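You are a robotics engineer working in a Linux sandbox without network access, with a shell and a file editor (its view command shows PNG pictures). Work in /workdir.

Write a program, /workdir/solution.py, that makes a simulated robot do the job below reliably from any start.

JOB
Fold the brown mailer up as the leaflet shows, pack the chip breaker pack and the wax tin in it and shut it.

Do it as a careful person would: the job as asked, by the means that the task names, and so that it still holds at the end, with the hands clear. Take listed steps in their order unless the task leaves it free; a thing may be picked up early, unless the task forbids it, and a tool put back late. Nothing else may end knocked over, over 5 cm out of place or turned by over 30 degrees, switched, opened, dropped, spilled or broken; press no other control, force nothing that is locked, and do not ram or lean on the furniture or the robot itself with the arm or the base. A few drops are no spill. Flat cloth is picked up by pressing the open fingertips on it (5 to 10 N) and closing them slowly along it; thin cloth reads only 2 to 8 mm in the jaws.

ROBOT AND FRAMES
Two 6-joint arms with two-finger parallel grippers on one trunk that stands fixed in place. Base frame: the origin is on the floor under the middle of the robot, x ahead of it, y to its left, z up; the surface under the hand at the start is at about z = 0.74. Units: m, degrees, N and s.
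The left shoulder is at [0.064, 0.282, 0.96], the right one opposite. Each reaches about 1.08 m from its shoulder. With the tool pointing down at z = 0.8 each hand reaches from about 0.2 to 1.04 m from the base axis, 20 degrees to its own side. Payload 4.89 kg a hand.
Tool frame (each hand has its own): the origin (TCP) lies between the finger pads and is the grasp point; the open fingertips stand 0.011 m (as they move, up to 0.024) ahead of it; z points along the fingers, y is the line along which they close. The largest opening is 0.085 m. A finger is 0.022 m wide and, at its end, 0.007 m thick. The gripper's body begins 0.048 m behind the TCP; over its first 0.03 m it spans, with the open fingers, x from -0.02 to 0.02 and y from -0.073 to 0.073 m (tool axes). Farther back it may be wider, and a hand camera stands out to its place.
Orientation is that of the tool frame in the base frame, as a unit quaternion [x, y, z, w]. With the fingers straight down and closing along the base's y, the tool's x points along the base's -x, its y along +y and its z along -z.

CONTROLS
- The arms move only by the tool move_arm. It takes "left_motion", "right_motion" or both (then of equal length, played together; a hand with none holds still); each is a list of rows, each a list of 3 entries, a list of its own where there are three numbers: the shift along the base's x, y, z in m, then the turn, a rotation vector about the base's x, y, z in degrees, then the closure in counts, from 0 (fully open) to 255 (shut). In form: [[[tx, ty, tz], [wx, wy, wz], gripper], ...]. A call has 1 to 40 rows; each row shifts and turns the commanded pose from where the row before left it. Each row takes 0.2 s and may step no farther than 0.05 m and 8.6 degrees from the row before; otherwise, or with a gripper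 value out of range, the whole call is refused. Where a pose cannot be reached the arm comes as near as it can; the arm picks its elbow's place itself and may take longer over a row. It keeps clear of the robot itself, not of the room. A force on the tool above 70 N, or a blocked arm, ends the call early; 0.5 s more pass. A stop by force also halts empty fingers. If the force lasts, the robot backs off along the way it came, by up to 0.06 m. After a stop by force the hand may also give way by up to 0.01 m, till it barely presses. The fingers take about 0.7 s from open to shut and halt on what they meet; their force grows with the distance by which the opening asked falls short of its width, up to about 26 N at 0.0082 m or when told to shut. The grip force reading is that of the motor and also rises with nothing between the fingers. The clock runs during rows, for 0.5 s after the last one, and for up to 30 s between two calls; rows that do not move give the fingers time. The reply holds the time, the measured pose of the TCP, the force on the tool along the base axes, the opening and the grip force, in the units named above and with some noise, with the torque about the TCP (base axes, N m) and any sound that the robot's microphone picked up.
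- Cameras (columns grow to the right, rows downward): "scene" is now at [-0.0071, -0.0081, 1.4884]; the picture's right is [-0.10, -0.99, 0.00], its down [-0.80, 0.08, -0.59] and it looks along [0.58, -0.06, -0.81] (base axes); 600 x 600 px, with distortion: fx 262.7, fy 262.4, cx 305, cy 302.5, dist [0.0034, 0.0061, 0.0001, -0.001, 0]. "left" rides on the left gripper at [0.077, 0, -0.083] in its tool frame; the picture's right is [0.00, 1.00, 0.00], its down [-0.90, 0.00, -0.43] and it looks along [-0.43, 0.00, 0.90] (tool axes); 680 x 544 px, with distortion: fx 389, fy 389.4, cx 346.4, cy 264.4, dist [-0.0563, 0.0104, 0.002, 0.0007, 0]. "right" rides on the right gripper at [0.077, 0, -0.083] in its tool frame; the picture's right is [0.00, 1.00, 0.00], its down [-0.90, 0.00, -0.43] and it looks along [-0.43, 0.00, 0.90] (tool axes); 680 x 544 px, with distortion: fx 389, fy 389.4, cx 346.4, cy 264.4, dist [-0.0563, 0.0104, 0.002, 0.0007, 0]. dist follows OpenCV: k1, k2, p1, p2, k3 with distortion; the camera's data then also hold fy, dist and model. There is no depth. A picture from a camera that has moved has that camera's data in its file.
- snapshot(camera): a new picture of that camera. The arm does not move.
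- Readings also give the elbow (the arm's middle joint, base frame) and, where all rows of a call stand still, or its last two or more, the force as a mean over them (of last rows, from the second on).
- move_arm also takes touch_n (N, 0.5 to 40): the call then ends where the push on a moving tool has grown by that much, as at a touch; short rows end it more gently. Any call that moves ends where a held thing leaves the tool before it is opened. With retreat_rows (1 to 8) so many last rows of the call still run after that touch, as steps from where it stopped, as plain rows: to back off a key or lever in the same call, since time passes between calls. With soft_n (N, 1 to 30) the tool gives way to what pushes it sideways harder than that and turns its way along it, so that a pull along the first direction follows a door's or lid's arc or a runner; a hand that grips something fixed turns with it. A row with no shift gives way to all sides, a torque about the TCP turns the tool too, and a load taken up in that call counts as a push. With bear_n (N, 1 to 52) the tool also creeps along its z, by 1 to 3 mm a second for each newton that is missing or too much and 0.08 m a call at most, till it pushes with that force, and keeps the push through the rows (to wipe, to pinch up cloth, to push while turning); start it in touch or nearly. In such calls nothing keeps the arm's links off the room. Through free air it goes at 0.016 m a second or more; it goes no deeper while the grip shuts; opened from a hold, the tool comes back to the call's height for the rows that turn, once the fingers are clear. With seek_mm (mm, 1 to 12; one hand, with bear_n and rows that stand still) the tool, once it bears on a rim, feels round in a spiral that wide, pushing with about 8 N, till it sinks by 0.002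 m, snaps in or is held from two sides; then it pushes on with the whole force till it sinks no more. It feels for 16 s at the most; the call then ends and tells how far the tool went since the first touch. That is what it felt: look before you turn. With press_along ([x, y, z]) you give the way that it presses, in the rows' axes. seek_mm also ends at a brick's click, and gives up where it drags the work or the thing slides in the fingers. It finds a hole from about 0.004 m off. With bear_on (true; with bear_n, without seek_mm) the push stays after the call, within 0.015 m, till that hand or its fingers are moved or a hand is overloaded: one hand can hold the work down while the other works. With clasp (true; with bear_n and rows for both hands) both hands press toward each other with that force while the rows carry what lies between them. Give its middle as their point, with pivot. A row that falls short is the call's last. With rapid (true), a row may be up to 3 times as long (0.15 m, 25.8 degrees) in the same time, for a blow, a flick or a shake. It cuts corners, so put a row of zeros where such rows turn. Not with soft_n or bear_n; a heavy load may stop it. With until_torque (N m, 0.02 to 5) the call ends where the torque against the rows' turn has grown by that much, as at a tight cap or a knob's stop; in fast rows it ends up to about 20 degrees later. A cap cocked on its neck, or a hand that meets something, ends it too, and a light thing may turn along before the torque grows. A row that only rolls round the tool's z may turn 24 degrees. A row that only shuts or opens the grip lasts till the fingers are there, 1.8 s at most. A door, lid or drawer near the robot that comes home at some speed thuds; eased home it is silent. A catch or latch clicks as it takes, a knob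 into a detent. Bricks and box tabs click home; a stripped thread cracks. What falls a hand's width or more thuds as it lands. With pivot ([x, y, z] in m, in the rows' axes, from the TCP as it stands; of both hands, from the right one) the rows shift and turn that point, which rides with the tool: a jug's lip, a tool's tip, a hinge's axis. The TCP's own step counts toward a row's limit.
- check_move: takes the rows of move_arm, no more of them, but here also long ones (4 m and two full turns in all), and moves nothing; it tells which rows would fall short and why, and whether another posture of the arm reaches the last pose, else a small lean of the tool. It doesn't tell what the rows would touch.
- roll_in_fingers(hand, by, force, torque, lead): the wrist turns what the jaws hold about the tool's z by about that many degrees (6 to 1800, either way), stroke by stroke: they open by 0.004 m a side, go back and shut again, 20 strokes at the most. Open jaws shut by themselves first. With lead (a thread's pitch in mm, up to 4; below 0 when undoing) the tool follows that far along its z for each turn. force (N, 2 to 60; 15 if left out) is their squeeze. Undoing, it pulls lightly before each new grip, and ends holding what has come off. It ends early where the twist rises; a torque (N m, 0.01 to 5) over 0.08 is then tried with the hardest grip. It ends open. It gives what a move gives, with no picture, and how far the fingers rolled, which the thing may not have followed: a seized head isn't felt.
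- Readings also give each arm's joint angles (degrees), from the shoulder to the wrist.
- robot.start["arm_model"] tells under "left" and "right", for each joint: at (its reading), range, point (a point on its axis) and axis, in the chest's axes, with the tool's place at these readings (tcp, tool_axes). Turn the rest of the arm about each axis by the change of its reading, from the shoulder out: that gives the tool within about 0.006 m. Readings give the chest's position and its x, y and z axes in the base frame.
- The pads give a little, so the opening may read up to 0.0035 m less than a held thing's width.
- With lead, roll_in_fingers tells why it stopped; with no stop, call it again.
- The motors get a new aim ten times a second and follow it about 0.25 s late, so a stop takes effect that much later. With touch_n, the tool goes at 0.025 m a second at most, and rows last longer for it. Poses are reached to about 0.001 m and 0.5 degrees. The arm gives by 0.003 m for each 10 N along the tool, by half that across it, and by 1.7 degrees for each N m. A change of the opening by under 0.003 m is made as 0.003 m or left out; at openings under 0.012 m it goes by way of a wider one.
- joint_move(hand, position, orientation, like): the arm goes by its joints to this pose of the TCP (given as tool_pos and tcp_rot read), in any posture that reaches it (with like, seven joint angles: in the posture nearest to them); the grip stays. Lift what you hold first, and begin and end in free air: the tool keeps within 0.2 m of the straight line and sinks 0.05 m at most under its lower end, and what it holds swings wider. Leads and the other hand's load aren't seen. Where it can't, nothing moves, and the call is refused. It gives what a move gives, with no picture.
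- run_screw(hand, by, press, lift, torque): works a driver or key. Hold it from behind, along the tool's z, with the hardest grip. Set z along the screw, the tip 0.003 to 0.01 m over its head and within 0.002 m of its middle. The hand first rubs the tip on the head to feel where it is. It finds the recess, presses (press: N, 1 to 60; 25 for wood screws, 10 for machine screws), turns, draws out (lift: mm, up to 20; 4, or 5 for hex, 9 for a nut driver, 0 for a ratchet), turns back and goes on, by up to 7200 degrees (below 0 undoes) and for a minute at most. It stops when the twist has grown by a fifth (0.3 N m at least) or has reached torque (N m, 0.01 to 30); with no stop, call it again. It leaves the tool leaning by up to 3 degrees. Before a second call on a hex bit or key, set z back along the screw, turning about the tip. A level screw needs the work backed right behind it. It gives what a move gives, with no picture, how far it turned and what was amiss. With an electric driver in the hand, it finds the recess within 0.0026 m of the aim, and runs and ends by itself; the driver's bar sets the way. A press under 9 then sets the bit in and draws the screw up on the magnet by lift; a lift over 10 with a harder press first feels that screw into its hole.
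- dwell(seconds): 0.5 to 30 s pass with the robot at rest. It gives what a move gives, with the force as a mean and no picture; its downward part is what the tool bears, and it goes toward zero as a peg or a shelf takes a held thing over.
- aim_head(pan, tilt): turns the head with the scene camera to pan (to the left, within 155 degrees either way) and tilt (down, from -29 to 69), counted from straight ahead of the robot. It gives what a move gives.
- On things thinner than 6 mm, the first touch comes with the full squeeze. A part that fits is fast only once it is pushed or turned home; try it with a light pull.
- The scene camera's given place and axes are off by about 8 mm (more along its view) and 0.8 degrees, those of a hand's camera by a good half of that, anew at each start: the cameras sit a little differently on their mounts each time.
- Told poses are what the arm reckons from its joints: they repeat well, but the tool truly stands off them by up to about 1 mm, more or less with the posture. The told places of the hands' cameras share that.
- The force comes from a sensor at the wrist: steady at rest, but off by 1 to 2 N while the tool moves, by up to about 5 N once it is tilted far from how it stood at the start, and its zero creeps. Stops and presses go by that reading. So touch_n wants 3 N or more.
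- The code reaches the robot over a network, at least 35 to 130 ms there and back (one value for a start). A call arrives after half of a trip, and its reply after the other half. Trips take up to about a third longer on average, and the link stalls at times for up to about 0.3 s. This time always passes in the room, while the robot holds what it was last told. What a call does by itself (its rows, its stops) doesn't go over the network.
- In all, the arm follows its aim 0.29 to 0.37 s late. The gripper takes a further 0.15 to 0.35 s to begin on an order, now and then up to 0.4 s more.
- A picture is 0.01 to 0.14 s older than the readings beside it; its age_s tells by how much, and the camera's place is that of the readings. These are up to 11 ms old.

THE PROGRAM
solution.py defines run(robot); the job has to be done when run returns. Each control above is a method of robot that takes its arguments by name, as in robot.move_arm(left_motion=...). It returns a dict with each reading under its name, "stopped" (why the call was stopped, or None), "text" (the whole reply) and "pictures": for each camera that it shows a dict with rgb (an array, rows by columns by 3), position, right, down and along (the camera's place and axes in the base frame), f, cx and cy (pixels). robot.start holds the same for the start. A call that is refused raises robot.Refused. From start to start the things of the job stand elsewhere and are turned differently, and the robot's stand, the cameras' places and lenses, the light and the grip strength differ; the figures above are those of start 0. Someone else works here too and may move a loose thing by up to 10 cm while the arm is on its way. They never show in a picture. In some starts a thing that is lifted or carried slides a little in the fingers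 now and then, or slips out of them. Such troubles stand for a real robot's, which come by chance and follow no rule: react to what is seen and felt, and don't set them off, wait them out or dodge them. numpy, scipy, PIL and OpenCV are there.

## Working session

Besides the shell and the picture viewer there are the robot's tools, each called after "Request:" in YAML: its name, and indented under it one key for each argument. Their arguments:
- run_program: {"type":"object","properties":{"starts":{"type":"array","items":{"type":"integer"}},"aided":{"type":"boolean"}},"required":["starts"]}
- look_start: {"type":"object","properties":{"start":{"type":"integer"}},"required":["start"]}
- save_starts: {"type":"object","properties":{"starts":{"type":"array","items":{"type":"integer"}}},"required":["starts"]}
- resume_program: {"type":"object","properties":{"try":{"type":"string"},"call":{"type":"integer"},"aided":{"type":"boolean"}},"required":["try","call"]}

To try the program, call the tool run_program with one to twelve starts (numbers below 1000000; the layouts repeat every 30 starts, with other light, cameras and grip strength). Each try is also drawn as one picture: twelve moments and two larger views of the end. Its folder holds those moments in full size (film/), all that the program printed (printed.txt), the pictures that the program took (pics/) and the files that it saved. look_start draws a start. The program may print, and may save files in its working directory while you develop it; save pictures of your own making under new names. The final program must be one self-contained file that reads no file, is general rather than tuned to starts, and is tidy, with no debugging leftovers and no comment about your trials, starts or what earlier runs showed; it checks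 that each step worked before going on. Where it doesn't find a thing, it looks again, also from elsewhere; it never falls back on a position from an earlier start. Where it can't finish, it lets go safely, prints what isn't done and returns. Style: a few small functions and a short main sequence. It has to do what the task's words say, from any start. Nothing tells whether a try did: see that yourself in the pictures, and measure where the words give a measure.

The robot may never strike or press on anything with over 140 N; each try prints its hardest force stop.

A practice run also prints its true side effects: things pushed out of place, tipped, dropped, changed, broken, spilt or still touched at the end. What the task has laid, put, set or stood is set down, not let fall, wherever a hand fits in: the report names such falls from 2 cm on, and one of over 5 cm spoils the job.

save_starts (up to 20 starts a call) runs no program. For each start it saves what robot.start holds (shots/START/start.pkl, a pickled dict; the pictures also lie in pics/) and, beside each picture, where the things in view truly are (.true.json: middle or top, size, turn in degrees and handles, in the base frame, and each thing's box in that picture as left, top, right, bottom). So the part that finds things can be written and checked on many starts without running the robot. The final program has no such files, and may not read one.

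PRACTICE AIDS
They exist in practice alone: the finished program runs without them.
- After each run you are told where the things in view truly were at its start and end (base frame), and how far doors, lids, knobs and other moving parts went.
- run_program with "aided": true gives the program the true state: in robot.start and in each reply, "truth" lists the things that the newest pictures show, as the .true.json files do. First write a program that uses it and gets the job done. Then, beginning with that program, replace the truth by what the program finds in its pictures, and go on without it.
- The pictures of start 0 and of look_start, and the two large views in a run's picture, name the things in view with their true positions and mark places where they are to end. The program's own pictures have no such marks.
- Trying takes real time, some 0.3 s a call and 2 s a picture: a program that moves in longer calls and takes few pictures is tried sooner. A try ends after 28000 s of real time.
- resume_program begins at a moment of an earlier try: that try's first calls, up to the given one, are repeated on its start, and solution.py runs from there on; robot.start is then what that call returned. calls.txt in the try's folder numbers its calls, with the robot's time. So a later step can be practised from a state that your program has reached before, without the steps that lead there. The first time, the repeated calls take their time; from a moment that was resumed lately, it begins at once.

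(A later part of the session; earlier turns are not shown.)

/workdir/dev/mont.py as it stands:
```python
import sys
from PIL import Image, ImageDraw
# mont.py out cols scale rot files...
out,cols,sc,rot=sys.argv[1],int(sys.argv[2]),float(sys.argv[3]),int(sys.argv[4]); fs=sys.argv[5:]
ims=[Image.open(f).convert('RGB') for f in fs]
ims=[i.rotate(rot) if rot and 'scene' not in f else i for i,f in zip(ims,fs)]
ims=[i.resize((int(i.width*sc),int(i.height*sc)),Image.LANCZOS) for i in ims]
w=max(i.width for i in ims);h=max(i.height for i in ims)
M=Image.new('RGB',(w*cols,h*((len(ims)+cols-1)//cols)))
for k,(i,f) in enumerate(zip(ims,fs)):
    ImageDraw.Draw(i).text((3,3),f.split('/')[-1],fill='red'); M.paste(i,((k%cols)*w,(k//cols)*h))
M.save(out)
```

```bash
cd /workdir; ls; cat dev/lib1.py dev/h2.py
```

```text
__pycache__
dev
pics
runs
shots
solution.py
start0
v
import numpy as np, pickle
from scipy.spatial.transform import Rotation as Rot
A=np.array
DOWN=Rot.from_quat([0,1,0,0])
def rz(a): return Rot.from_euler('z',a,degrees=True)
def ry(a): return Rot.from_euler('y',a,degrees=True)
def rx(a): return Rot.from_euler('x',a,degrees=True)
np.set_printoptions(precision=1,suppress=True,linewidth=200)
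class Bot:
    def __init__(s,robot):
        s.r=robot; s.last=robot.start; s.n=0; s.calls=0
        s.grip={h:(255 if robot.start[h+'_opening']<0.004 else int(np.clip(255*(1-robot.start[h+'_opening']/0.085),0,255))) for h in ('left','right')}
        s.cmd={h:s.pose(h) for h in ('left','right')}
        s.o=np.zeros(3); s.B=rz(0)
    def frame(s,x,y,yaw): s.o=A([x,y,0.74]); s.B=rz(yaw)
    def pose(s,h): return np.array(s.last[h+'_tool_pos']),Rot.from_quat(s.last[h+'_tcp_rot'])
    def sync(s,h): s.cmd[h]=s.pose(h)
    def P(s,pt,R,off=(0,0,24),g=None):
        "tool point off (mm) at box point pt (mm), R in box frame"
        Rw=s.B*R
        return (s.o+s.B.apply(A(pt)/1000)-Rw.apply(A(off)/1000),Rw,g)
    def where(s,h,off=(0,0,24)):
        p,R=s.pose(h); return s.B.inv().apply(p+R.apply(A(off)/1000)-s.o)*1000
    def go(s,step=0.04,tag='',off=(0,0,24),quiet=False,**kw):
        tg={h:kw.pop(h) for h in ('left','right') if h in kw}
        tg={h:(w if isinstance(w,list) else [w]) for h,w in tg.items()}
        rows={h:[] for h in tg}; start=dict(s.cmd)
        for i in range(max(len(w) for w in tg.values())):
            n=1
            for h,w in tg.items():
                p,R,g=w[min(i,len(w)-1)]; p0,R0=s.cmd[h]
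                n=max(n,int(np.ceil(np.linalg.norm(p-p0)/step)),int(np.ceil(np.degrees((R*R0.inv()).magnitude())/8)))
            for h,w in tg.items():
                p,R,g=w[min(i,len(w)-1)]; p0,R0=s.cmd[h]
                if g is not None: s.grip[h]=int(g)
                rows[h]+=[[((p-p0)/n).tolist(),((R*R0.inv()).as_rotvec(degrees=True)/n).tolist(),s.grip[h]]]*n
                s.cmd[h]=(p,R)
        N=len(next(iter(rows.values())))
        for k in range(0,N,40):
            s.last=s.r.move_arm(**{h+'_motion':r[k:k+40] for h,r in rows.items()},**kw); s.calls+=1
            if s.last['stopped']: break
        out=f"#{s.calls} {tag}"
        for h in tg:
            e=(s.pose(h)[0]-s.cmd[h][0])*1000
            out+=f" {h[0]} at {s.where(h,off)} err {s.B.inv().apply(e)} F {s.B.inv().apply(s.last[h+'_wrist_force'])} op {s.last[h+'_opening']*1000:.1f}"
            if 'bear_n' in kw: s.sync(h)
            elif s.last['stopped']:
                import re
                m=re.search(r'row (\d+)',s.last['stopped']); i=k+int(m.group(1))-1
                p=start[h][0]+sum((A(r[0]) for r in rows[h][:i]),np.zeros(3)); R=start[h][1]
                for r in rows[h][:i]: R=Rot.from_rotvec(r[1],degrees=True)*R
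                d=A(rows[h][i][0]); t=(s.pose(h)[0]-p)@d/max(d@d,1e-12)
                s.cmd[h]=(p+t*d,Rot.from_rotvec(A(rows[h][i][1])*np.clip(t,0,1),degrees=True)*R); out+=f' t={t:.2f}'
        extra=[l for l in s.last['text'].split('\n') if not l.startswith(('stopped','time','left_','right_','chest','head','left joints','right joints','truth'))]
        if not quiet or extra: print(out,(s.last['stopped'] or '')[:60],extra or '')
        return s.last
    def snap(s,cam,show=True):
        r=s.r.snapshot(camera=cam); s.calls+=1
        if show: s.angles(r)
        return r
    def angles(s,r=None):
        r=r or s.last
        T=r.get('truth') or []
        if isinstance(T,dict): T=T['things']
        sh=lambda n:''.join(w[0].upper() if w in('left','right') else w[:3] for w in n.split()[2:])
        print('   ',' '.join(f"{sh(t['name'])}={t['now']:.0f}" for t in sorted(T,key=lambda t:t['name']) if 'now' in t and abs(t['now'])>0.4),
          [(s.B.inv().apply(A(t['centre'])-s.o)*1000,t['yaw'],t['tilt']) for t in T if t['name']=='brown mailer'])
import sys,functools
def logged(f):
    def g(robot):
        out=sys.stdout; sys.stdout=open('log.txt','w')
        try: f(robot)
        finally: sys.stdout.close(); sys.stdout=out
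    return g
def give(R,F):
    F=A(F,float); a=R.apply([0,0,1]); return 0.15*(F+a*(a@F))
def both(b,off=(0,0,24)):
    print('      L',b.where('left'),b.B.inv().apply(b.last['left_wrist_force']))
import numpy as np
from scipy.spatial.transform import Rotation as Rot
A=np.array
sin=lambda a:np.sin(np.radians(a)); cos=lambda a:np.cos(np.radians(a))
def tipz(w): return 24-57.2+np.sqrt(57.5**2-(w/2-5.7)**2)
def tool(az=-90,lu=0,lv=0,s=1):
    if s<0: az,lu=180-az,-lu
    return Rot.from_rotvec([-lv,lu,0],degrees=True)*Rot.from_euler('z',az-180,degrees=True)*Rot.from_quat([0,1,0,0])
def tip(pt,R,w=0): return (A(pt,float)-R.apply([0,0,tipz(w)]),R,w)
def against(c,n,R):
    x,y,z=np.abs(R.inv().apply(n))
    return tip(A(c)+A(n)*(11*x+max(6.5*y,12.5*y-6*z)),R)

HN={1:'right',-1:'left'}
def W(b,pose):
    p,R,w=pose; return (b.o+b.B.apply(p/1000),b.B*R,int(round(np.clip(255*(1-w/85),0,255))))
def mv(b,s,poses,other=None,**kw):
    L=lambda P:[W(b,p) for p in (P if isinstance(P,list) else [P])]
    d={HN[s]:L(poses)}
    if other is not None: d[HN[-s]]=L(other)
    kw.setdefault('quiet','tag' not in kw)
    b.go(**d,**kw)
    for h in d:
        e=np.linalg.norm(b.pose(h)[0]-b.cmd[h][0])*1000
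        if e>4 and np.linalg.norm(b.last[h+'_wrist_force'])<6: print('  SHORT',h,e,b.calls)
    if 'tag' in kw: b.angles()
def cur(b,s):
    p,R=b.cmd[HN[s]]; return (b.B.inv().apply(p-b.o)*1000,b.B.inv()*R,85*(1-b.grip[HN[s]]/255))
def sh(pose,d,w=None): return (pose[0]+A(d),pose[1],pose[2] if w is None else w)
def F(b,s): return b.B.inv().apply(b.last[HN[s]+'_wrist_force'])
def dwell(b,t): b.last=b.r.dwell(seconds=t); b.calls+=1
def locate(b):
    T={t['name']:t for t in b.last['truth']}; m=T['brown mailer']
    loc={'front wall':(0,-54),'back wall':(0,54),'left outer wall':(-98.3,0),'right outer wall':(98.3,0)}
    P=[((0,0),m['centre'][:2])]+[(v,T['brown mailer '+k]['pivot'][:2]) for k,v in loc.items() if 'brown mailer '+k in T]
    a=A([p[0] for p in P])/1000; c=A([p[1] for p in P]); a0=a-a.mean(0); c0=c-c.mean(0)
    y0=np.radians(m['yaw']); w=0.005
    yaw=np.arctan2((a0[:,0]*c0[:,1]-a0[:,1]*c0[:,0]).sum()+w*np.sin(y0),(a0*c0).sum()+w*np.cos(y0))
    R=rz(np.degrees(yaw)); o=c.mean(0)-R.apply([*a.mean(0),0])[:2]
    b.frame(*o,np.degrees(yaw)); print('frame',o*1000,round(np.degrees(yaw),1))
def press(b,s,pose,n=8):
    mv(b,s,sh(pose,(0,0,8))); mv(b,s,sh(pose,(0,0,-n)),step=0.004,tag='hold')
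def up(b,s,dz):
    p=cur(b,s); mv(b,s,[sh(p,(0,0,12)),sh(p,(0,0,dz))])
def park(s): return tip((200*s,-40,230),tool(-90,15,0,s))
def seat(b,s,pose,n,want):
    "push along -n till the edge bears with want N; gives the shift"
    n=A(n,float); mv(b,s,[sh(pose,n*7+(0,0,12)),sh(pose,n*6)],step=0.01); d=6; f0=0
    d=-1.5
    for i in range(6):
        mv(b,s,sh(pose,n*d),step=0.003); f=F(b,s)@n
        print('   seat',round(d,1),F(b,s))
        if f>want-1: break
        d-=np.clip((want-f)/3,0.5,2.5)
    return n*d
from_steps=1
HN={1:'right',-1:'left'}
UP=A([0,0,1.])
def W(b,pose):
    p,R,w=pose; return (b.o+b.B.apply(p/1000),b.B*R,int(round(np.clip(255*(1-w/85),0,255))))
def mv(b,s,poses,other=None,**kw):
    L=lambda P:[W(b,p) for p in (P if isinstance(P,list) else [P])]
    d={HN[s]:L(poses)}
    if other is not None: d[HN[-s]]=L(other)
    kw.setdefault('quiet','tag' not in kw)
    b.go(**d,**kw)
    for h in d:
        e=np.linalg.norm(b.pose(h)[0]-b.cmd[h][0])*1000
        if e>4 and np.linalg.norm(b.last[h+'_wrist_force'])<6: print('  SHORT',h,e,b.calls)
    if 'tag' in kw: b.angles()
def cur(b,s):
    p,R=b.cmd[HN[s]]; return (b.B.inv().apply(p-b.o)*1000,b.B.inv()*R,85*(1-b.grip[HN[s]]/255))
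def meas(b,s):
    p,R=b.pose(HN[s]); return (b.B.inv().apply(p-b.o)*1000,b.B.inv()*R,b.last[HN[s]+'_opening']*1000)
def sh(pose,d,w=None): return (pose[0]+A(d),pose[1],pose[2] if w is None else w)
Z0={1:np.zeros(3),-1:np.zeros(3)}
def F(b,s): return b.B.inv().apply(A(b.last[HN[s]+'_wrist_force'])-Z0[s])
def zero(b,s): Z0[s]=A(b.last[HN[s]+'_wrist_force']); b.sync(HN[s])
def dwell(b,t): b.last=b.r.dwell(seconds=t); b.calls+=1
def locate(b):
    T={t['name']:t for t in b.last['truth']}; m=T['brown mailer']
    loc={'front wall':(0,-54),'back wall':(0,54),'left outer wall':(-98.3,0),'right outer wall':(98.3,0)}
    P=[((0,0),m['centre'][:2])]+[(v,T['brown mailer '+k]['pivot'][:2]) for k,v in loc.items() if 'brown mailer '+k in T]
    a=A([p[0] for p in P])/1000; c=A([p[1] for p in P]); a0=a-a.mean(0); c0=c-c.mean(0)
    y0=np.radians(m['yaw']); w=0.005
    yaw=np.arctan2((a0[:,0]*c0[:,1]-a0[:,1]*c0[:,0]).sum()+w*np.sin(y0),(a0*c0).sum()+w*np.cos(y0))
    R=rz(np.degrees(yaw)); o=c.mean(0)-R.apply([*a.mean(0),0])[:2]
    b.frame(*o,np.degrees(yaw)); print('frame',o*1000,round(np.degrees(yaw),1),len(P))
def lean_on(b,s,n,want,first,k=3,tol=1,tag=''):
    "go along -n until the force along n is want"
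    n=A(n,float); d=first; tot=0
    for i in range(8):
        mv(b,s,sh(cur(b,s),-n*d),step=0.004); f=F(b,s)@n; tot+=d
        if f>want-tol: break
        d=np.clip((want-f)/k,0.5,max(2.5,want/6))
    print('   lean',tag,i+1,round(tot,1),F(b,s),b.where(HN[s]))
    return f
def press(b,s,pose,n=30):
    mv(b,s,sh(pose,(0,0,8))); zero(b,s); lean_on(b,s,UP,n,8+n/3.3,tol=4,tag='hold')
def up(b,s,dz):
    p=cur(b,s); mv(b,s,[sh(p,(0,0,14)),sh(p,(0,0,dz))])
def park(s): return tip((200*s,-40,230),tool(-90,15,0,s))
```

```bash
cd /workdir; cat dev/p2.py dev/s2.py dev/r.py dev/mk.sh; ls runs/024_start1 runs/024_start1/pics; cat runs/024_start1/log.txt
```

```text
UP=A([0,0,1.])
def rot(axis,a): return Rot.from_rotvec(A(axis,float)*a,degrees=True)
def ear_pose(s,f,a,wall,r,R):
    upv=A([0,f*cos(wall),sin(wall)]); inw=A([0,-f*sin(wall),cos(wall)]); U=A([s,0,0])
    d=U*cos(a)+inw*sin(a); n=U*sin(a)-inw*cos(a)
    return against(A([95*s,54*f,1.5])+26*upv+r*d+1.5*n,n,R)
def fe(s,a): return ear_pose(s,-1,a,75,38,tool(-90,15,-5,s))
def be(s,a): return ear_pose(s,1,a,75,np.interp(a,[0,40,80],[43,45,38]),tool(-90,np.interp(a,[30,100],[52,15]),np.interp(a,[0,60],[0,-12]),s))
def side_point(s,outer,roll,r):
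    d=lambda a:A([s*cos(a),0,sin(a)])
    n=d(outer+roll-90)
    return A([98.3*s,0,1.5])+59.1*d(outer)+6.7*d(outer+np.interp(roll,[0,55,112,180],[0,10,12,78]))+r*d(outer+roll)+1.5*n,n
def side_push(s,roll): 
    c,n=side_point(s,90,roll,44); return against(c,n,tool(0,np.interp(roll,[15,60],[0,15]),0,s))
def straddle(s,c,w,lean):
    "inner fingertip's inner edge at c"
    R=tool(-90,lean,0,s); return tip(A(c)+w/2*A([s*cos(lean),0,-sin(lean)]),R,w)
def scoop(s,u,z,w,lean):
    "outer fingertip's inner edge at (u,z)"
    R=tool(-90,lean,0,s); return tip(A((u*s,0,z))-w/2*A([s*cos(lean),0,-sin(lean)]),R,w)
def roll_pose(s,roll):
    c,n=side_point(s,90,roll,np.interp(roll,[90,160],[38,35])); z=np.interp(roll,[60,112,150,180],[50,42,33,28])
    du,dz=100.3-c[0]*s,c[2]-z
    return scoop(s,100.3,z,np.hypot(du,dz),np.degrees(np.arctan2(dz,du)))
def hold_base(s): return against((14*s,-8,3),UP,tool(0,22,0,s))
def front_face(a):
    n=A([0,-sin(a),-cos(a)])
    return against(A([32,-54-48*cos(a),1.5+48*sin(a)])+1.5*n,n,tool(-90,np.interp(a,[90,137],[0,15])))
def top(a):
    l=np.interp(a,[47,90],[0,11]); r=np.interp(a,[70,100],[157,142])
    c=A([20,54+59*cos(a)+r*cos(a+l),1.5+59*sin(a)+r*sin(a+l)-np.interp(a,[70,100],[14,0])]); t=max(90,a+14); n=A((0,sin(t),-cos(t)))
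    return against(c+1.5*n,n,tool(-90,10))
class Stop(Exception): pass
def ang(b,name):
    for t in b.last['truth']:
        if t['name']=='brown mailer '+name: return t['now']
def need(b,name,lo):
    a=ang(b,name)
    if a is not None and a<lo: raise Stop(f'{name} {a}')
def seat(b,s,pt,n,R,N):
    n=A(n,float); e=tip(A((*pt,0))+11*n,R)
    mv(b,s,[sh(e,8*n+25*UP),sh(e,8*n+4*UP)]); zero(b,s)
    lean_on(b,s,UP,4,5.5,tag='table')
    mv(b,s,sh(cur(b,s),UP*(F(b,s)[2]/3.3+0.3)))
    lean_on(b,s,n,N,8+N/4,k=2.5,tol=0.7,tag='seat')
    return cur(b,s),meas(b,s)[0]-e[0]
def pry(b,s,pt,n,m,R,rad,N,over,sp,top):
    m=A(m,float); p,d=seat(b,s,pt,n,R,N)
    def at(a):
        r=rad-over-sp*min(a/24,1); return sh(p,m*(r*cos(a)-rad+over)+UP*r*sin(a))
    mv(b,s,[at(a) for a in np.linspace(0,top,16)[1:]],tag='pry')
    f=F(b,s)@(m*cos(top)+UP*sin(top)); print('   radial',round(f,1))
    if f<1.5: raise Stop('pry')
    dwell(b,3)
    mv(b,s,[sh(at(top*.8),m*3),sh(at(top*.55),m*12),sh(p,m*12+UP*top*rad/250),sh(p,m*12+3*UP)],step=0.008,tag='back')
    return d
def front_wall(b):
    locate(b)
    H=against((15,25,3),UP,tool(-90,-30,15)); R=tool(-90)
    mv(b,-1,sh(H,(0,0,60)),tip((32,-131,60),R)); press(b,-1,H)
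    d=pry(b,1,(32,-112.5),(0,-1,0),(0,-1,0),R,58.5,13,4,0,42)
    edge=lambda a:tip((32,-54-11+d[1]-58.5*cos(a)-1.5*sin(a)+1,max(2,58.5*sin(a)-10)),R)
    mv(b,1,[edge(a) for a in range(10,91,4)],tag='lift'); need(b,'front wall',80)
    mv(b,1,[sh(front_face(a),(0,d[1]/2,0)) for a in range(97,139,4)],tag='over'); dwell(b,8)
    mv(b,1,[front_face(a) for a in (120,100)]+[tip((32,-95,50),R),tip((60,-95,110),R)],step=0.01,tag='off')
    up(b,-1,20)
def back_crease(b):
    locate(b)
    H=against((25,88,3),UP,tool(-90,-30,10)); R=tool(-90)
    mv(b,-1,sh(H,(0,0,60)),tip((32,-131,60),R)); press(b,-1,H)
    pry(b,1,(32,-112.5),(0,-1,0),(0,-1,0),R,166.5,9,2,0.5,40)
    up(b,-1,50)
def back_wall(b):
    locate(b)
    H=against((35,0,3),UP,tool(-90,-35,-10)); n=A([.34,.94,0]); R=tool(-110)
    def edge(a):
        Ra=rot((0,1,0),np.interp(a,[25,60],[0,30]))*rot((-.94,.34,0),np.interp(a,[30,70],[12,0]))*R
        return tip(A((102,54+152*cos(a),152*sin(a)+1))+Ra.apply([-11,0,min(20,152*sin(a)-4)]),Ra)
    mv(b,-1,sh(H,(0,0,20)),[tip((130,0,130),R),sh(edge(6),(10,15,110))]); press(b,-1,H); locate(b)
    mv(b,1,[sh(edge(6),(4,12,60)),sh(edge(6),(4,12,0))])
    mv(b,1,[edge(a) for a in range(6,46,3)],tag="lift")
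    mv(b,1,[edge(a) for a in range(48,94,3)],tag="lift"); need(b,'back wall',60); dwell(b,3); p=cur(b,1)
    mv(b,1,[sh(p,(5,50,-10)),sh(p,(20,90,-5)),sh(p,(50,110,60))],step=0.01,tag='off')
    up(b,-1,130)
def back_over(b):
    locate(b)
    H=against((-150,-15,3),UP,tool(-90,-42,0))
    mv(b,-1,[sh(H,(0,0,130)),sh(H,(0,0,20))],[sh(top(36),(60,0,60)),sh(top(36),(0,5,40))])
    press(b,-1,H,25)
    mv(b,1,[top(a) for a in range(36,92,3)],tag='90'); need(b,'back wall',70)
    mv(b,1,[top(a) for a in range(92,138,3)],tag='over'); dwell(b,8); b.angles()
    mv(b,1,[top(a) for a in range(130,65,-10)]+[sh(top(70),(0,0,50)),park(1)],tag='off'); need(b,'back wall',70)
    up(b,-1,130)
def hold(b,s):
    H=hold_base(s); mv(b,s,[sh(H,(40*s,0,120)),sh(H,(5*s,0,60))],sh(park(-s),(0,0,-70))); press(b,s,H)
def unhold(b,s):
    H=hold_base(s); mv(b,s,[sh(cur(b,s),(0,0,14)),sh(H,(5*s,0,60)),sh(H,(40*s,0,120))])
SN={1:'right',-1:'left'}
def ears(b,s):
    locate(b)
    mv(b,s,[sh(be(s,-15),(70*s,0,60)),sh(be(s,-15),(40*s,0,0)),be(s,-15)])
    mv(b,s,[be(s,a) for a in range(-8,161,8)],tag='be'); dwell(b,8)
    mv(b,s,[be(s,a) for a in range(150,70,-15)]+[sh(be(s,75),(15*s,-10,0)),sh(be(s,75),(15*s,-30,55))],tag='off'); need(b,SN[s]+' back ear',70)
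    mv(b,s,[sh(fe(s,-15),(0,-18,55)),sh(fe(s,-15),(0,-12,0))])
    mv(b,s,[fe(s,a) for a in range(-8,161,8)],tag='fe'); dwell(b,8)
    mv(b,s,[fe(s,a) for a in range(150,70,-15)]+[sh(fe(s,75),(15*s,0,0)),sh(fe(s,75),(15*s,0,70))],tag='off'); need(b,SN[s]+' front ear',70)
def side_edge(s,o,r):
    lean=np.interp(o,[30,90],[28,15]); R=tool(0,lean,0,s)
    c,n=side_point(s,o,r,56.4); e=o+r
    if e>90-lean: return against(side_point(s,o,r,44)[0],n,R)
    p=tip(c+R.apply([11,0,12.4]),R); return sh(p,UP*max(0,1+11*sin(lean)+24*cos(lean)-p[0][2]))
def side_up(b,s):
    locate(b); n=A([s,0,0]); R=tool(0,0,0,s)
    mv(b,s,tip((235*s,0,70),R))
    d=pry(b,s,(220.5*s,0),n,n,R,62,9,2,0.5,56)
    mv(b,s,[sh(side_edge(s,0,10),(10*s,0,4)),sh(side_edge(s,0,10),(3*s,0,0))])
    K=[(0,10),(0,18),(0,24),(2,28),(5,30)]+[(o,32) for o in range(9,91,4)]
    mv(b,s,[side_edge(s,*k) for k in K[:9]],tag='lift'); mv(b,s,[side_edge(s,*k) for k in K[9:15]],tag='lift'); mv(b,s,[side_edge(s,*k) for k in K[15:]],tag='lift')
    need(b,SN[s]+' outer wall',70)
    mv(b,s,[side_edge(s,90,r) for r in range(39,106,6)],tag='roll'); dwell(b,3)
    mv(b,s,[side_push(s,r) for r in (85,65,45)]+[sh(side_push(s,45),(50*s,0,5)),sh(side_push(s,45),(100*s,0,5))],step=0.015,tag='off')
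def side_lock(b,s):
    mv(b,s,[scoop(s,235,75,85,55),scoop(s,215,36,85,55)])
    mv(b,s,[scoop(s,150,35,85,55)]+[scoop(s,100.3+48*cos(a),1.5+48*sin(a),85,55) for a in range(45,91,9)],step=0.01,tag='scoop')
    mv(b,s,[scoop(s,100.3,50,w,55) for w in (76,68,60,60)],tag='close')
    for rs in ((70,80,90,100),(106,112,120,130),(135,140,145,150),(155,160,165,170),(175,180,180,180)):
        mv(b,s,[roll_pose(s,r) for r in rs],step=0.004,tag=f'roll{rs[-1]}')
    p=cur(b,s); mv(b,s,[sh(p,(0,0,0),0)]*5,tag='squeeze')
    mv(b,s,[sh(p,(0,0,0),30)]*5,tag='open'); mv(b,s,sh(p,(0,0,60),30),tag='up')
def guarded(f):
    def g(robot):
        b=Bot(robot)
        try: f(b)
        except Stop as e: print('STOP',e)
    return logged(g)
@guarded
def run(b):
    b.calls=101; locate(b)
    b.cmd['right']=(b.cmd['right'][0]-[0,0,0.009],b.cmd['right'][1])
    side_lock(b,-1); b.snap('left'); unhold(b,1)
    mv(b,1,park(1),park(-1)); b.snap('scene')
#!/bin/bash
cd /workdir; cat dev/lib1.py dev/h2.py "$@" > solution.py; python3 -m py_compile solution.py && echo ok
runs/024_start1:
calls.txt
film
film.png
log.txt
pics
printed.txt
solution.py

runs/024_start1/pics:
133_left.json
133_left.png
147_left.json
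147_left.png
150_scene.json
150_scene.png
frame [408.8 -19. ] -87.4 5
#103 scoop l at [-65.6   0.   77.4] err [-0.4 -0.   0.6] F [-1.8 -2.1  2. ] op 85.2  
    bacwal=71 frowal=71 Lbacear=89 Lfroear=93 Linnwal=55 Loutwal=88 Lwaltop=1 lid=1 Rbacear=89 Rfroear=90 [(array([0. , 0.2, 1. ]), -87.0, 0)]
#104 close l at [-79.2   0.5  71.9] err [-0.3  0.5  0.3] F [-0.8 -2.5  1.9] op 60.4  
    bacwal=71 frowal=71 Lbacear=89 Lfroear=93 Linnwal=54 Loutwal=88 Lwaltop=1 lid=1 Rbacear=89 Rfroear=90 [(array([0. , 0.2, 1. ]), -87.0, 0)]
#105 roll100 l at [-79.4   0.4  52. ] err [-0.4  0.4  0.9] F [-0.3 -1.6  2.2] op 45.1  
    bacwal=71 frowal=71 Lbacear=90 Lfroear=93 Linnwal=89 Loutwal=90 Lwaltop=7 lid=1 Rbacear=89 Rfroear=90 [(array([0. , 0.2, 1. ]), -87.0, 0)]
#106 roll130 l at [-82.7   0.1  40.5] err [ 0.3 -0.1  0.4] F [-0.  -0.7  2.4] op 34.8  
    bacwal=71 frowal=71 Lbacear=93 Lfroear=93 Linnwal=116 Loutwal=91 Lwaltop=10 lid=1 Rbacear=89 Rfroear=90 [(array([0. , 0.2, 1. ]), -87.0, 0)]
#107 roll150 l at [-85.8   0.7  37.7] err [1.4 0.6 3.8] F [ 4.9 -1.5  8.5] op 29.3  
    bacwal=71 frowal=72 Lbacear=90 Lfroear=90 Linnwal=123 Loutwal=90 Lwaltop=15 lid=1 Rbacear=89 Rfroear=90 [(array([0. , 0.2, 1. ]), -87.0, 0)]
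#108 roll170 l at [-87.1   0.6  36.5] err [4.6 0.5 7. ] F [12.1 -3.8 15.2] op 27.6  
    bacwal=72 frowal=72 Lbacear=89 Lfroear=89 Linnwal=119 Loutwal=90 Lwaltop=25 lid=1 Rbacear=89 Rfroear=90 [(array([0. , 0.2, 1. ]), -87.0, 0)]
#109 roll180 l at [-88.4   0.8  35.9] err [6.  0.6 8.1] F [13.5 -2.4 17.8] op 28.1  
    bacwal=72 frowal=72 Lbacear=89 Lfroear=89 Linnwal=115 Loutwal=90 Lwaltop=31 lid=1 Rbacear=89 Rfroear=90 [(array([0. , 0.2, 1. ]), -87.0, 0)]
#110 squeeze l at [-88.7   0.8  35.8] err [5.9 0.6 8. ] F [14.  -3.1 17.9] op 28.1  
    bacwal=72 frowal=72 Lbacear=89 Lfroear=89 Linnwal=114 Loutwal=90 Lwaltop=32 lid=1 Rbacear=89 Rfroear=90 [(array([0. , 0.2, 1. ]), -88.0, 0)]
#111 open l at [-87.4   1.   37.3] err [6.7 0.8 9.6] F [1.2 0.6 3.6] op 30.7  
  SHORT left 11.756760731581792 111
    bacwal=72 frowal=72 Lbacear=89 Lfroear=89 Linnwal=112 Loutwal=89 Lwaltop=29 lid=1 Rbacear=89 Rfroear=90 [(array([0. , 0.2, 1. ]), -88.0, 0)]
#112 up l at [-95.    0.5  87.4] err [ 0.2  0.4 -0.4] F [ 0.5  0.3 -0.2] op 30.4  
    bacwal=72 frowal=72 Lbacear=87 Lfroear=87 Linnwal=69 Loutwal=50 Lwaltop=14 lid=1 Rbacear=89 Rfroear=90 [(array([0. , 0.2, 1. ]), -88.0, 0)]
    bacwal=72 frowal=72 Lbacear=87 Lfroear=87 Linnwal=69 Loutwal=50 Lwaltop=14 lid=1 Rbacear=89 Rfroear=90 [(array([0. , 0.2, 1. ]), -88.0, 0)]
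    Lbacear=87 Lfroear=87 Linnwal=69 Loutwal=50 Lwaltop=14 Rbacear=89 Rfroear=90 Rlidwin=1 tucfla=1 [(array([0. , 0.2, 1. ]), -88.0, 0)]
```

```bash
cd /workdir; python3 dev/mont.py v/m.png 3 1 0 runs/024_start1/pics/133_left.png runs/024_start1/pics/147_left.png runs/024_start1/pics/150_scene.png; cat runs/024_start1/calls.txt | tail -15 | cut -c1-200; cat runs/024_start1/printed.txt | head
```

```text
102 263.8 s move_arm
103 267.2 s move_arm
104 268.7 s move_arm
105 270.4 s move_arm
106 272.5 s move_arm
107 274.6 s move_arm
108 276.1 s move_arm
109 277.8 s move_arm
110 279.6 s move_arm
111 282.1 s move_arm
112 283.2 s move_arm
113 283.3 s snapshot
114 285.0 s move_arm
115 288.1 s move_arm
116 288.2 s snapshot
```

View /workdir/v/m.png

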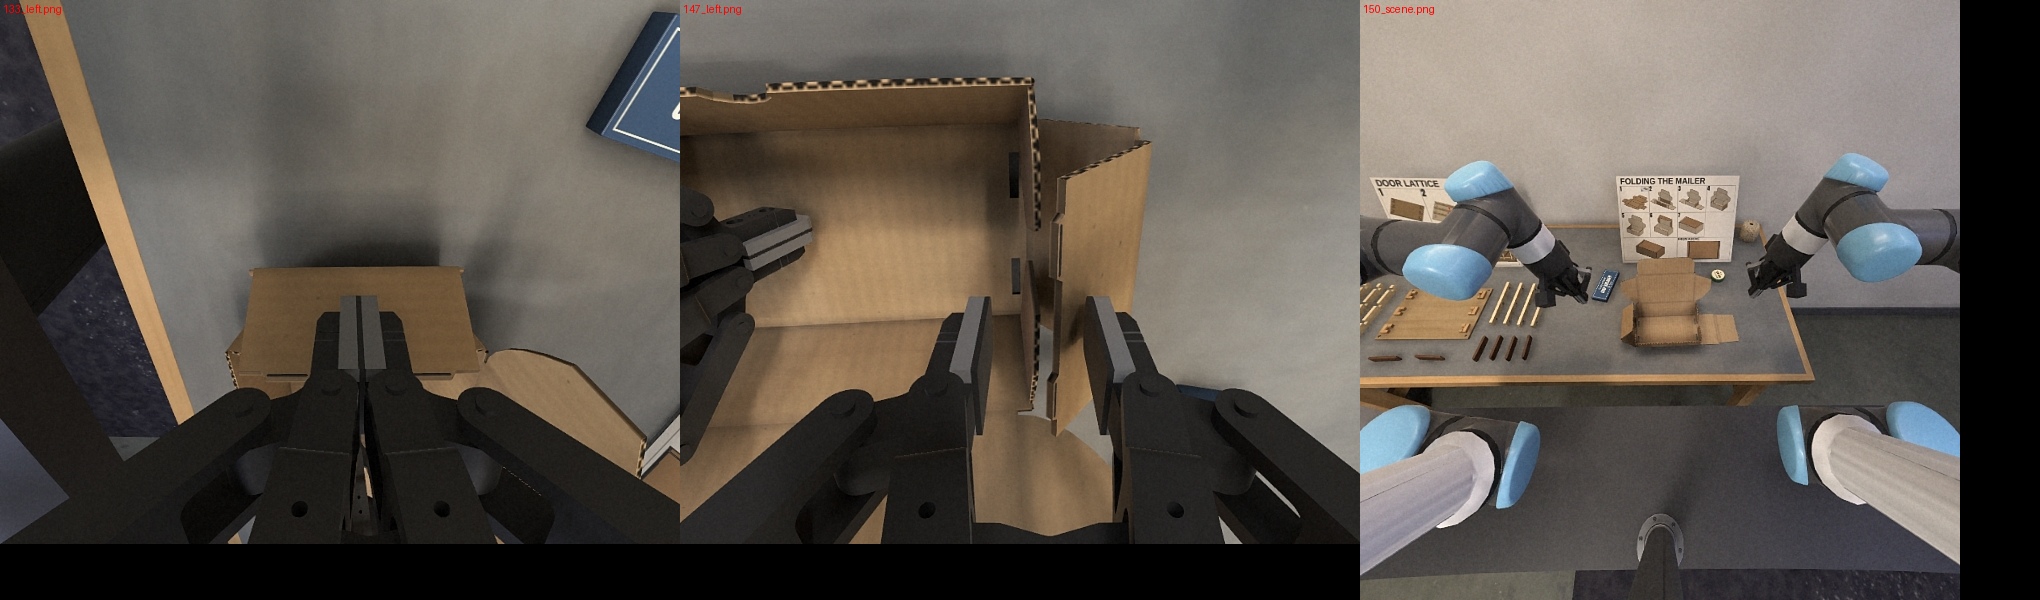

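```bash
cd /workdir; cat dev/clear.py; cat dev/t2.py | head -40; cat dev/poses.py
```

```text
"offline clearance: gripper point cloud vs panels, box frame, mm"
import numpy as np, cv2
from scipy.spatial import cKDTree
from scipy.spatial.transform import Rotation as Rot
A=np.array
def tipz(w): return 24-57.2+np.sqrt(57.5**2-(w/2-5.7)**2)
def box(x,y,z,d=3):
    g=np.stack(np.meshgrid(*[np.linspace(a,b,max(2,int(abs(b-a)/d)+1)) for a,b in (x,y,z)],indexing='ij'),-1)
    m=np.zeros(g.shape[:3],bool); m[[0,-1]]=m[:,[0,-1]]=m[:,:,[0,-1]]=True
    return g[m]
def link(a,b,r,hx):
    a,b=A(a,float),A(b,float); P=[]
    for t in np.linspace(0,1,int(np.linalg.norm(b-a)/3)+2):
        for an in np.arange(0,6.28,0.52):
            for x in np.linspace(-hx,hx,9): P.append((x,*(a+t*(b-a)+r*A([np.cos(an),np.sin(an)]))))
    return A(P)
def cyl(r,z0,z1): return A([(q*np.cos(a),q*np.sin(a),z) for z in np.arange(z0,z1,-4) for a in np.arange(0,6.28,0.1) for q in ([r] if z!=z0 else np.arange(10,r+1,4))])
_c={}
def gripper(w):
    w=round(w/2)*2
    if w in _c: return _c[w]
    t=tipz(w); h=w/2; G={}
    drv=(np.interp(w,[0,60,85],[56,64,66]),np.interp(w,[0,60,85],[-63,-79,-87]))
    for s,n in ((1,'+'),(-1,'-')):
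        m=A([1,s,1])
        G['pad'+n]=box((-11,11),(h,h+6.5),(t-37.5,t),2)*m
        G['back'+n]=box((-11,11),(h+6.5,h+12.5),(t-42,t-6),2)*m
        G['knuckle'+n]=np.vstack([link((h+8,t-44),(h+23,t-51),6.5,15),link((h+23,t-51),drv,6.5,15)])*m
        G['link'+n]=link((13.2,-77.5),(h+7.5,t-44),6,19.5)*m
    G['palm']=np.vstack([box((-15,15),(-25,25),(-75,-48)),box((-15,15),(-41,41),(-100,-70))])
    G['body']=cyl(38,-100,-200); G['wrist']=cyl(48,-200,-300)
    G['cam']=np.vstack([box((65,100),(-18,18),(-115,-83)),box((38,70),(-8,8),(-125,-105))]); G['box2']=box((-55,-30),(-18,18),(-122,-85))
    _c[w]=G; return G
def mir(p): return [(-u,v) for u,v in p]
def sym(p): return p+mir(p)[::-1]
ear=[(95,56),(142,56),(145,59),(145,95),(120,109),(95,110.5)]
PAN={'base':(None,None,None,sym([(98.3,-54),(98.3,54)])),
 'front':('base',(0,-54),(-1,0),sym([(95,-54),(95,-112.5)])),'back':('base',(0,54),(1,0),sym([(95,54),(95,113)])),
 'lid':('back',(0,113),(1,0),sym([(87,113),(87,217.6)])),'tuck':('lid',(0,217.6),(1,0),sym([(82,217.6),(82,255),(77,265),(67,270)]))}
for s,n in ((1,'R'),(-1,'L')):
    f=(lambda p:p) if s>0 else mir
    PAN['fe'+n]=('front',(95*s,0),(0,-s),f([(u,-v) for u,v in ear])); PAN['be'+n]=('back',(95*s,0),(0,-s),f(ear))
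    PAN['wing'+n]=('lid',(87*s,0),(0,-s),f([(87,115),(100,118),(112,126),(125,141),(136.5,158),(136.5,193),(87,211)]))
    PAN['out'+n]=('base',(98.3*s,0),(0,-s),f([(98.3,-54),(157.4,-55),(157.4,55),(98.3,54)]))
    PAN['top'+n]=('out'+n,(157.4*s,0),(0,-s),f([(157.4,-51),(164.1,-51),(164.1,51),(157.4,51)]))
    PAN['in'+n]=('top'+n,(164.1*s,0),(0,-s),f([(164.1,-51),(220.5,-48),(220.5,48),(164.1,51)]))
PTS={}
for n,(_,_,_,poly) in PAN.items():
    p=A(poly,np.float32); q=[(u,v) for u in np.arange(p[:,0].min(),p[:,0].max(),2.5) for v in np.arange(p[:,1].min(),p[:,1].max(),2.5) if cv2.pointPolygonTest(p,(float(u),float(v)),False)>=0]
    for a,b in zip(p,np.roll(p,-1,0)): q+=[tuple(a+(b-a)*t) for t in np.linspace(0,1,int(np.linalg.norm(b-a)/2)+2)]
    PTS[n]=np.c_[A(q),np.full(len(q),1.5)]
def place(n,P,st):
    while PAN[n][0]:
        par,o,ax,_=PAN[n]; o=A([*o,1.5])
        P=Rot.from_rotvec(A([*ax,0.])*st.get(n,0),degrees=True).apply(P-o)+o; n=par
    return P
def cloud(pose):
    p,R,w=pose; return {k:R.apply(v)+p for k,v in gripper(w).items()}
def check(pose,st,other=None,lim=6,tag=''):
    G=cloud(pose); out={}
    T={n:cKDTree(place(n,PTS[n],st)) for n in PAN}
    if other is not None:
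        T['HAND']=cKDTree(np.vstack(list(cloud(other).values())))
    for k,P in G.items():
        for n,t in T.items():
            L=lim if n!='HAND' else 25
            d=t.query(P,distance_upper_bound=L+1.5)[0].min()-(1.5 if n!='HAND' else 0)
            if d<L: out[f'{k}/{n}']=d
        if P[:,2].min()<20 and k[:3] not in('pad','bac'): out[k+'/table']=P[:,2].min()
    print(tag,' '.join(f'{k}:{d:.0f}' for k,d in out.items()))
def draw(frames,fn,sc=1.3):
    rows=[]
    for poses,st in frames:
        ims=[]
        for (i,j,x0,y0) in ((0,2,260,290),(1,2,240,290),(0,1,260,170)):
            im=np.full((int(300*sc),int(520*sc),3),255,np.uint8)
            def put(P,c):
                x=((P[:,i]+x0)*sc).astype(int); y=((y0-P[:,j])*sc).astype(int); m=(x>=0)&(y>=0)&(x<im.shape[1])&(y<im.shape[0]); im[y[m],x[m]]=c
            for ps,c in zip(poses,((200,60,0),(0,140,0))): put(np.vstack(list(cloud(ps).values())),c)
            for n in PAN: put(place(n,PTS[n],st),(0,80,220))
            ims.append(im)
        rows.append(np.hstack(ims))
    cv2.imwrite(fn,np.vstack(rows))
import sys; sys.path.insert(0,'dev')
from clear import *; from poses import *
exec(open('dev/p2.py').read())
n=A((.34,.94,0))
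H=against((35,0,3),UP,tool(-90,-35,-10))
for a in (0,20,40,50,60,70,85):
    c=A([102,54+151.5*cos(a),151.5*sin(min(a,65))])+11*n
    lean=np.interp(a,[20,60],[0,30])
    st={'front':81,'back':max(a-6,0),'lid':min(a,10)}
    check(tip(c,rot((0,1,0),lean)*tool(-110)),st,H,tag=f'back{a}')
check(H,st,tag='H')
H=hold_base(-1); st0={'front':81,'back':81,'lid':3}
check(H,dict(st0,feL=95,beL=95,outL=90,topL=90,inL=90),tag='H')
for a in (-10,30,60,90,120,160):
    check(be(1,a),dict(st0,beR=a),H,tag=f'be{a}')
for a in (-10,30,60,90,120,160):
    check(fe(1,a),dict(st0,beR=95,feR=a),H,tag=f'fe{a}')
st0.update(feR=90,beR=90,outR=90)
for r in (15,40,70,105): check(side_push(1,r),dict(st0,topR=r/2,inR=r/2),H,tag=f'push{r}')
for r in (60,90,110,130,150,165,180): p=roll_pose(1,r); check(p,dict(st0,topR=r/2,inR=r/2),H,tag=f'roll{r} w{p[2]:.0f} {p[0].round()}')
import numpy as np
from scipy.spatial.transform import Rotation as Rot
A=np.array
sin=lambda a:np.sin(np.radians(a)); cos=lambda a:np.cos(np.radians(a))
def tipz(w): return 24-57.2+np.sqrt(57.5**2-(w/2-5.7)**2)
def tool(az=-90,lu=0,lv=0,s=1):
    if s<0: az,lu=180-az,-lu
    return Rot.from_rotvec([-lv,lu,0],degrees=True)*Rot.from_euler('z',az-180,degrees=True)*Rot.from_quat([0,1,0,0])
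def tip(pt,R,w=0): return (A(pt,float)-R.apply([0,0,tipz(w)]),R,w)
def against(c,n,R):
    x,y,z=np.abs(R.inv().apply(n))
    return tip(A(c)+A(n)*(11*x+max(6.5*y,12.5*y-6*z)),R)
```

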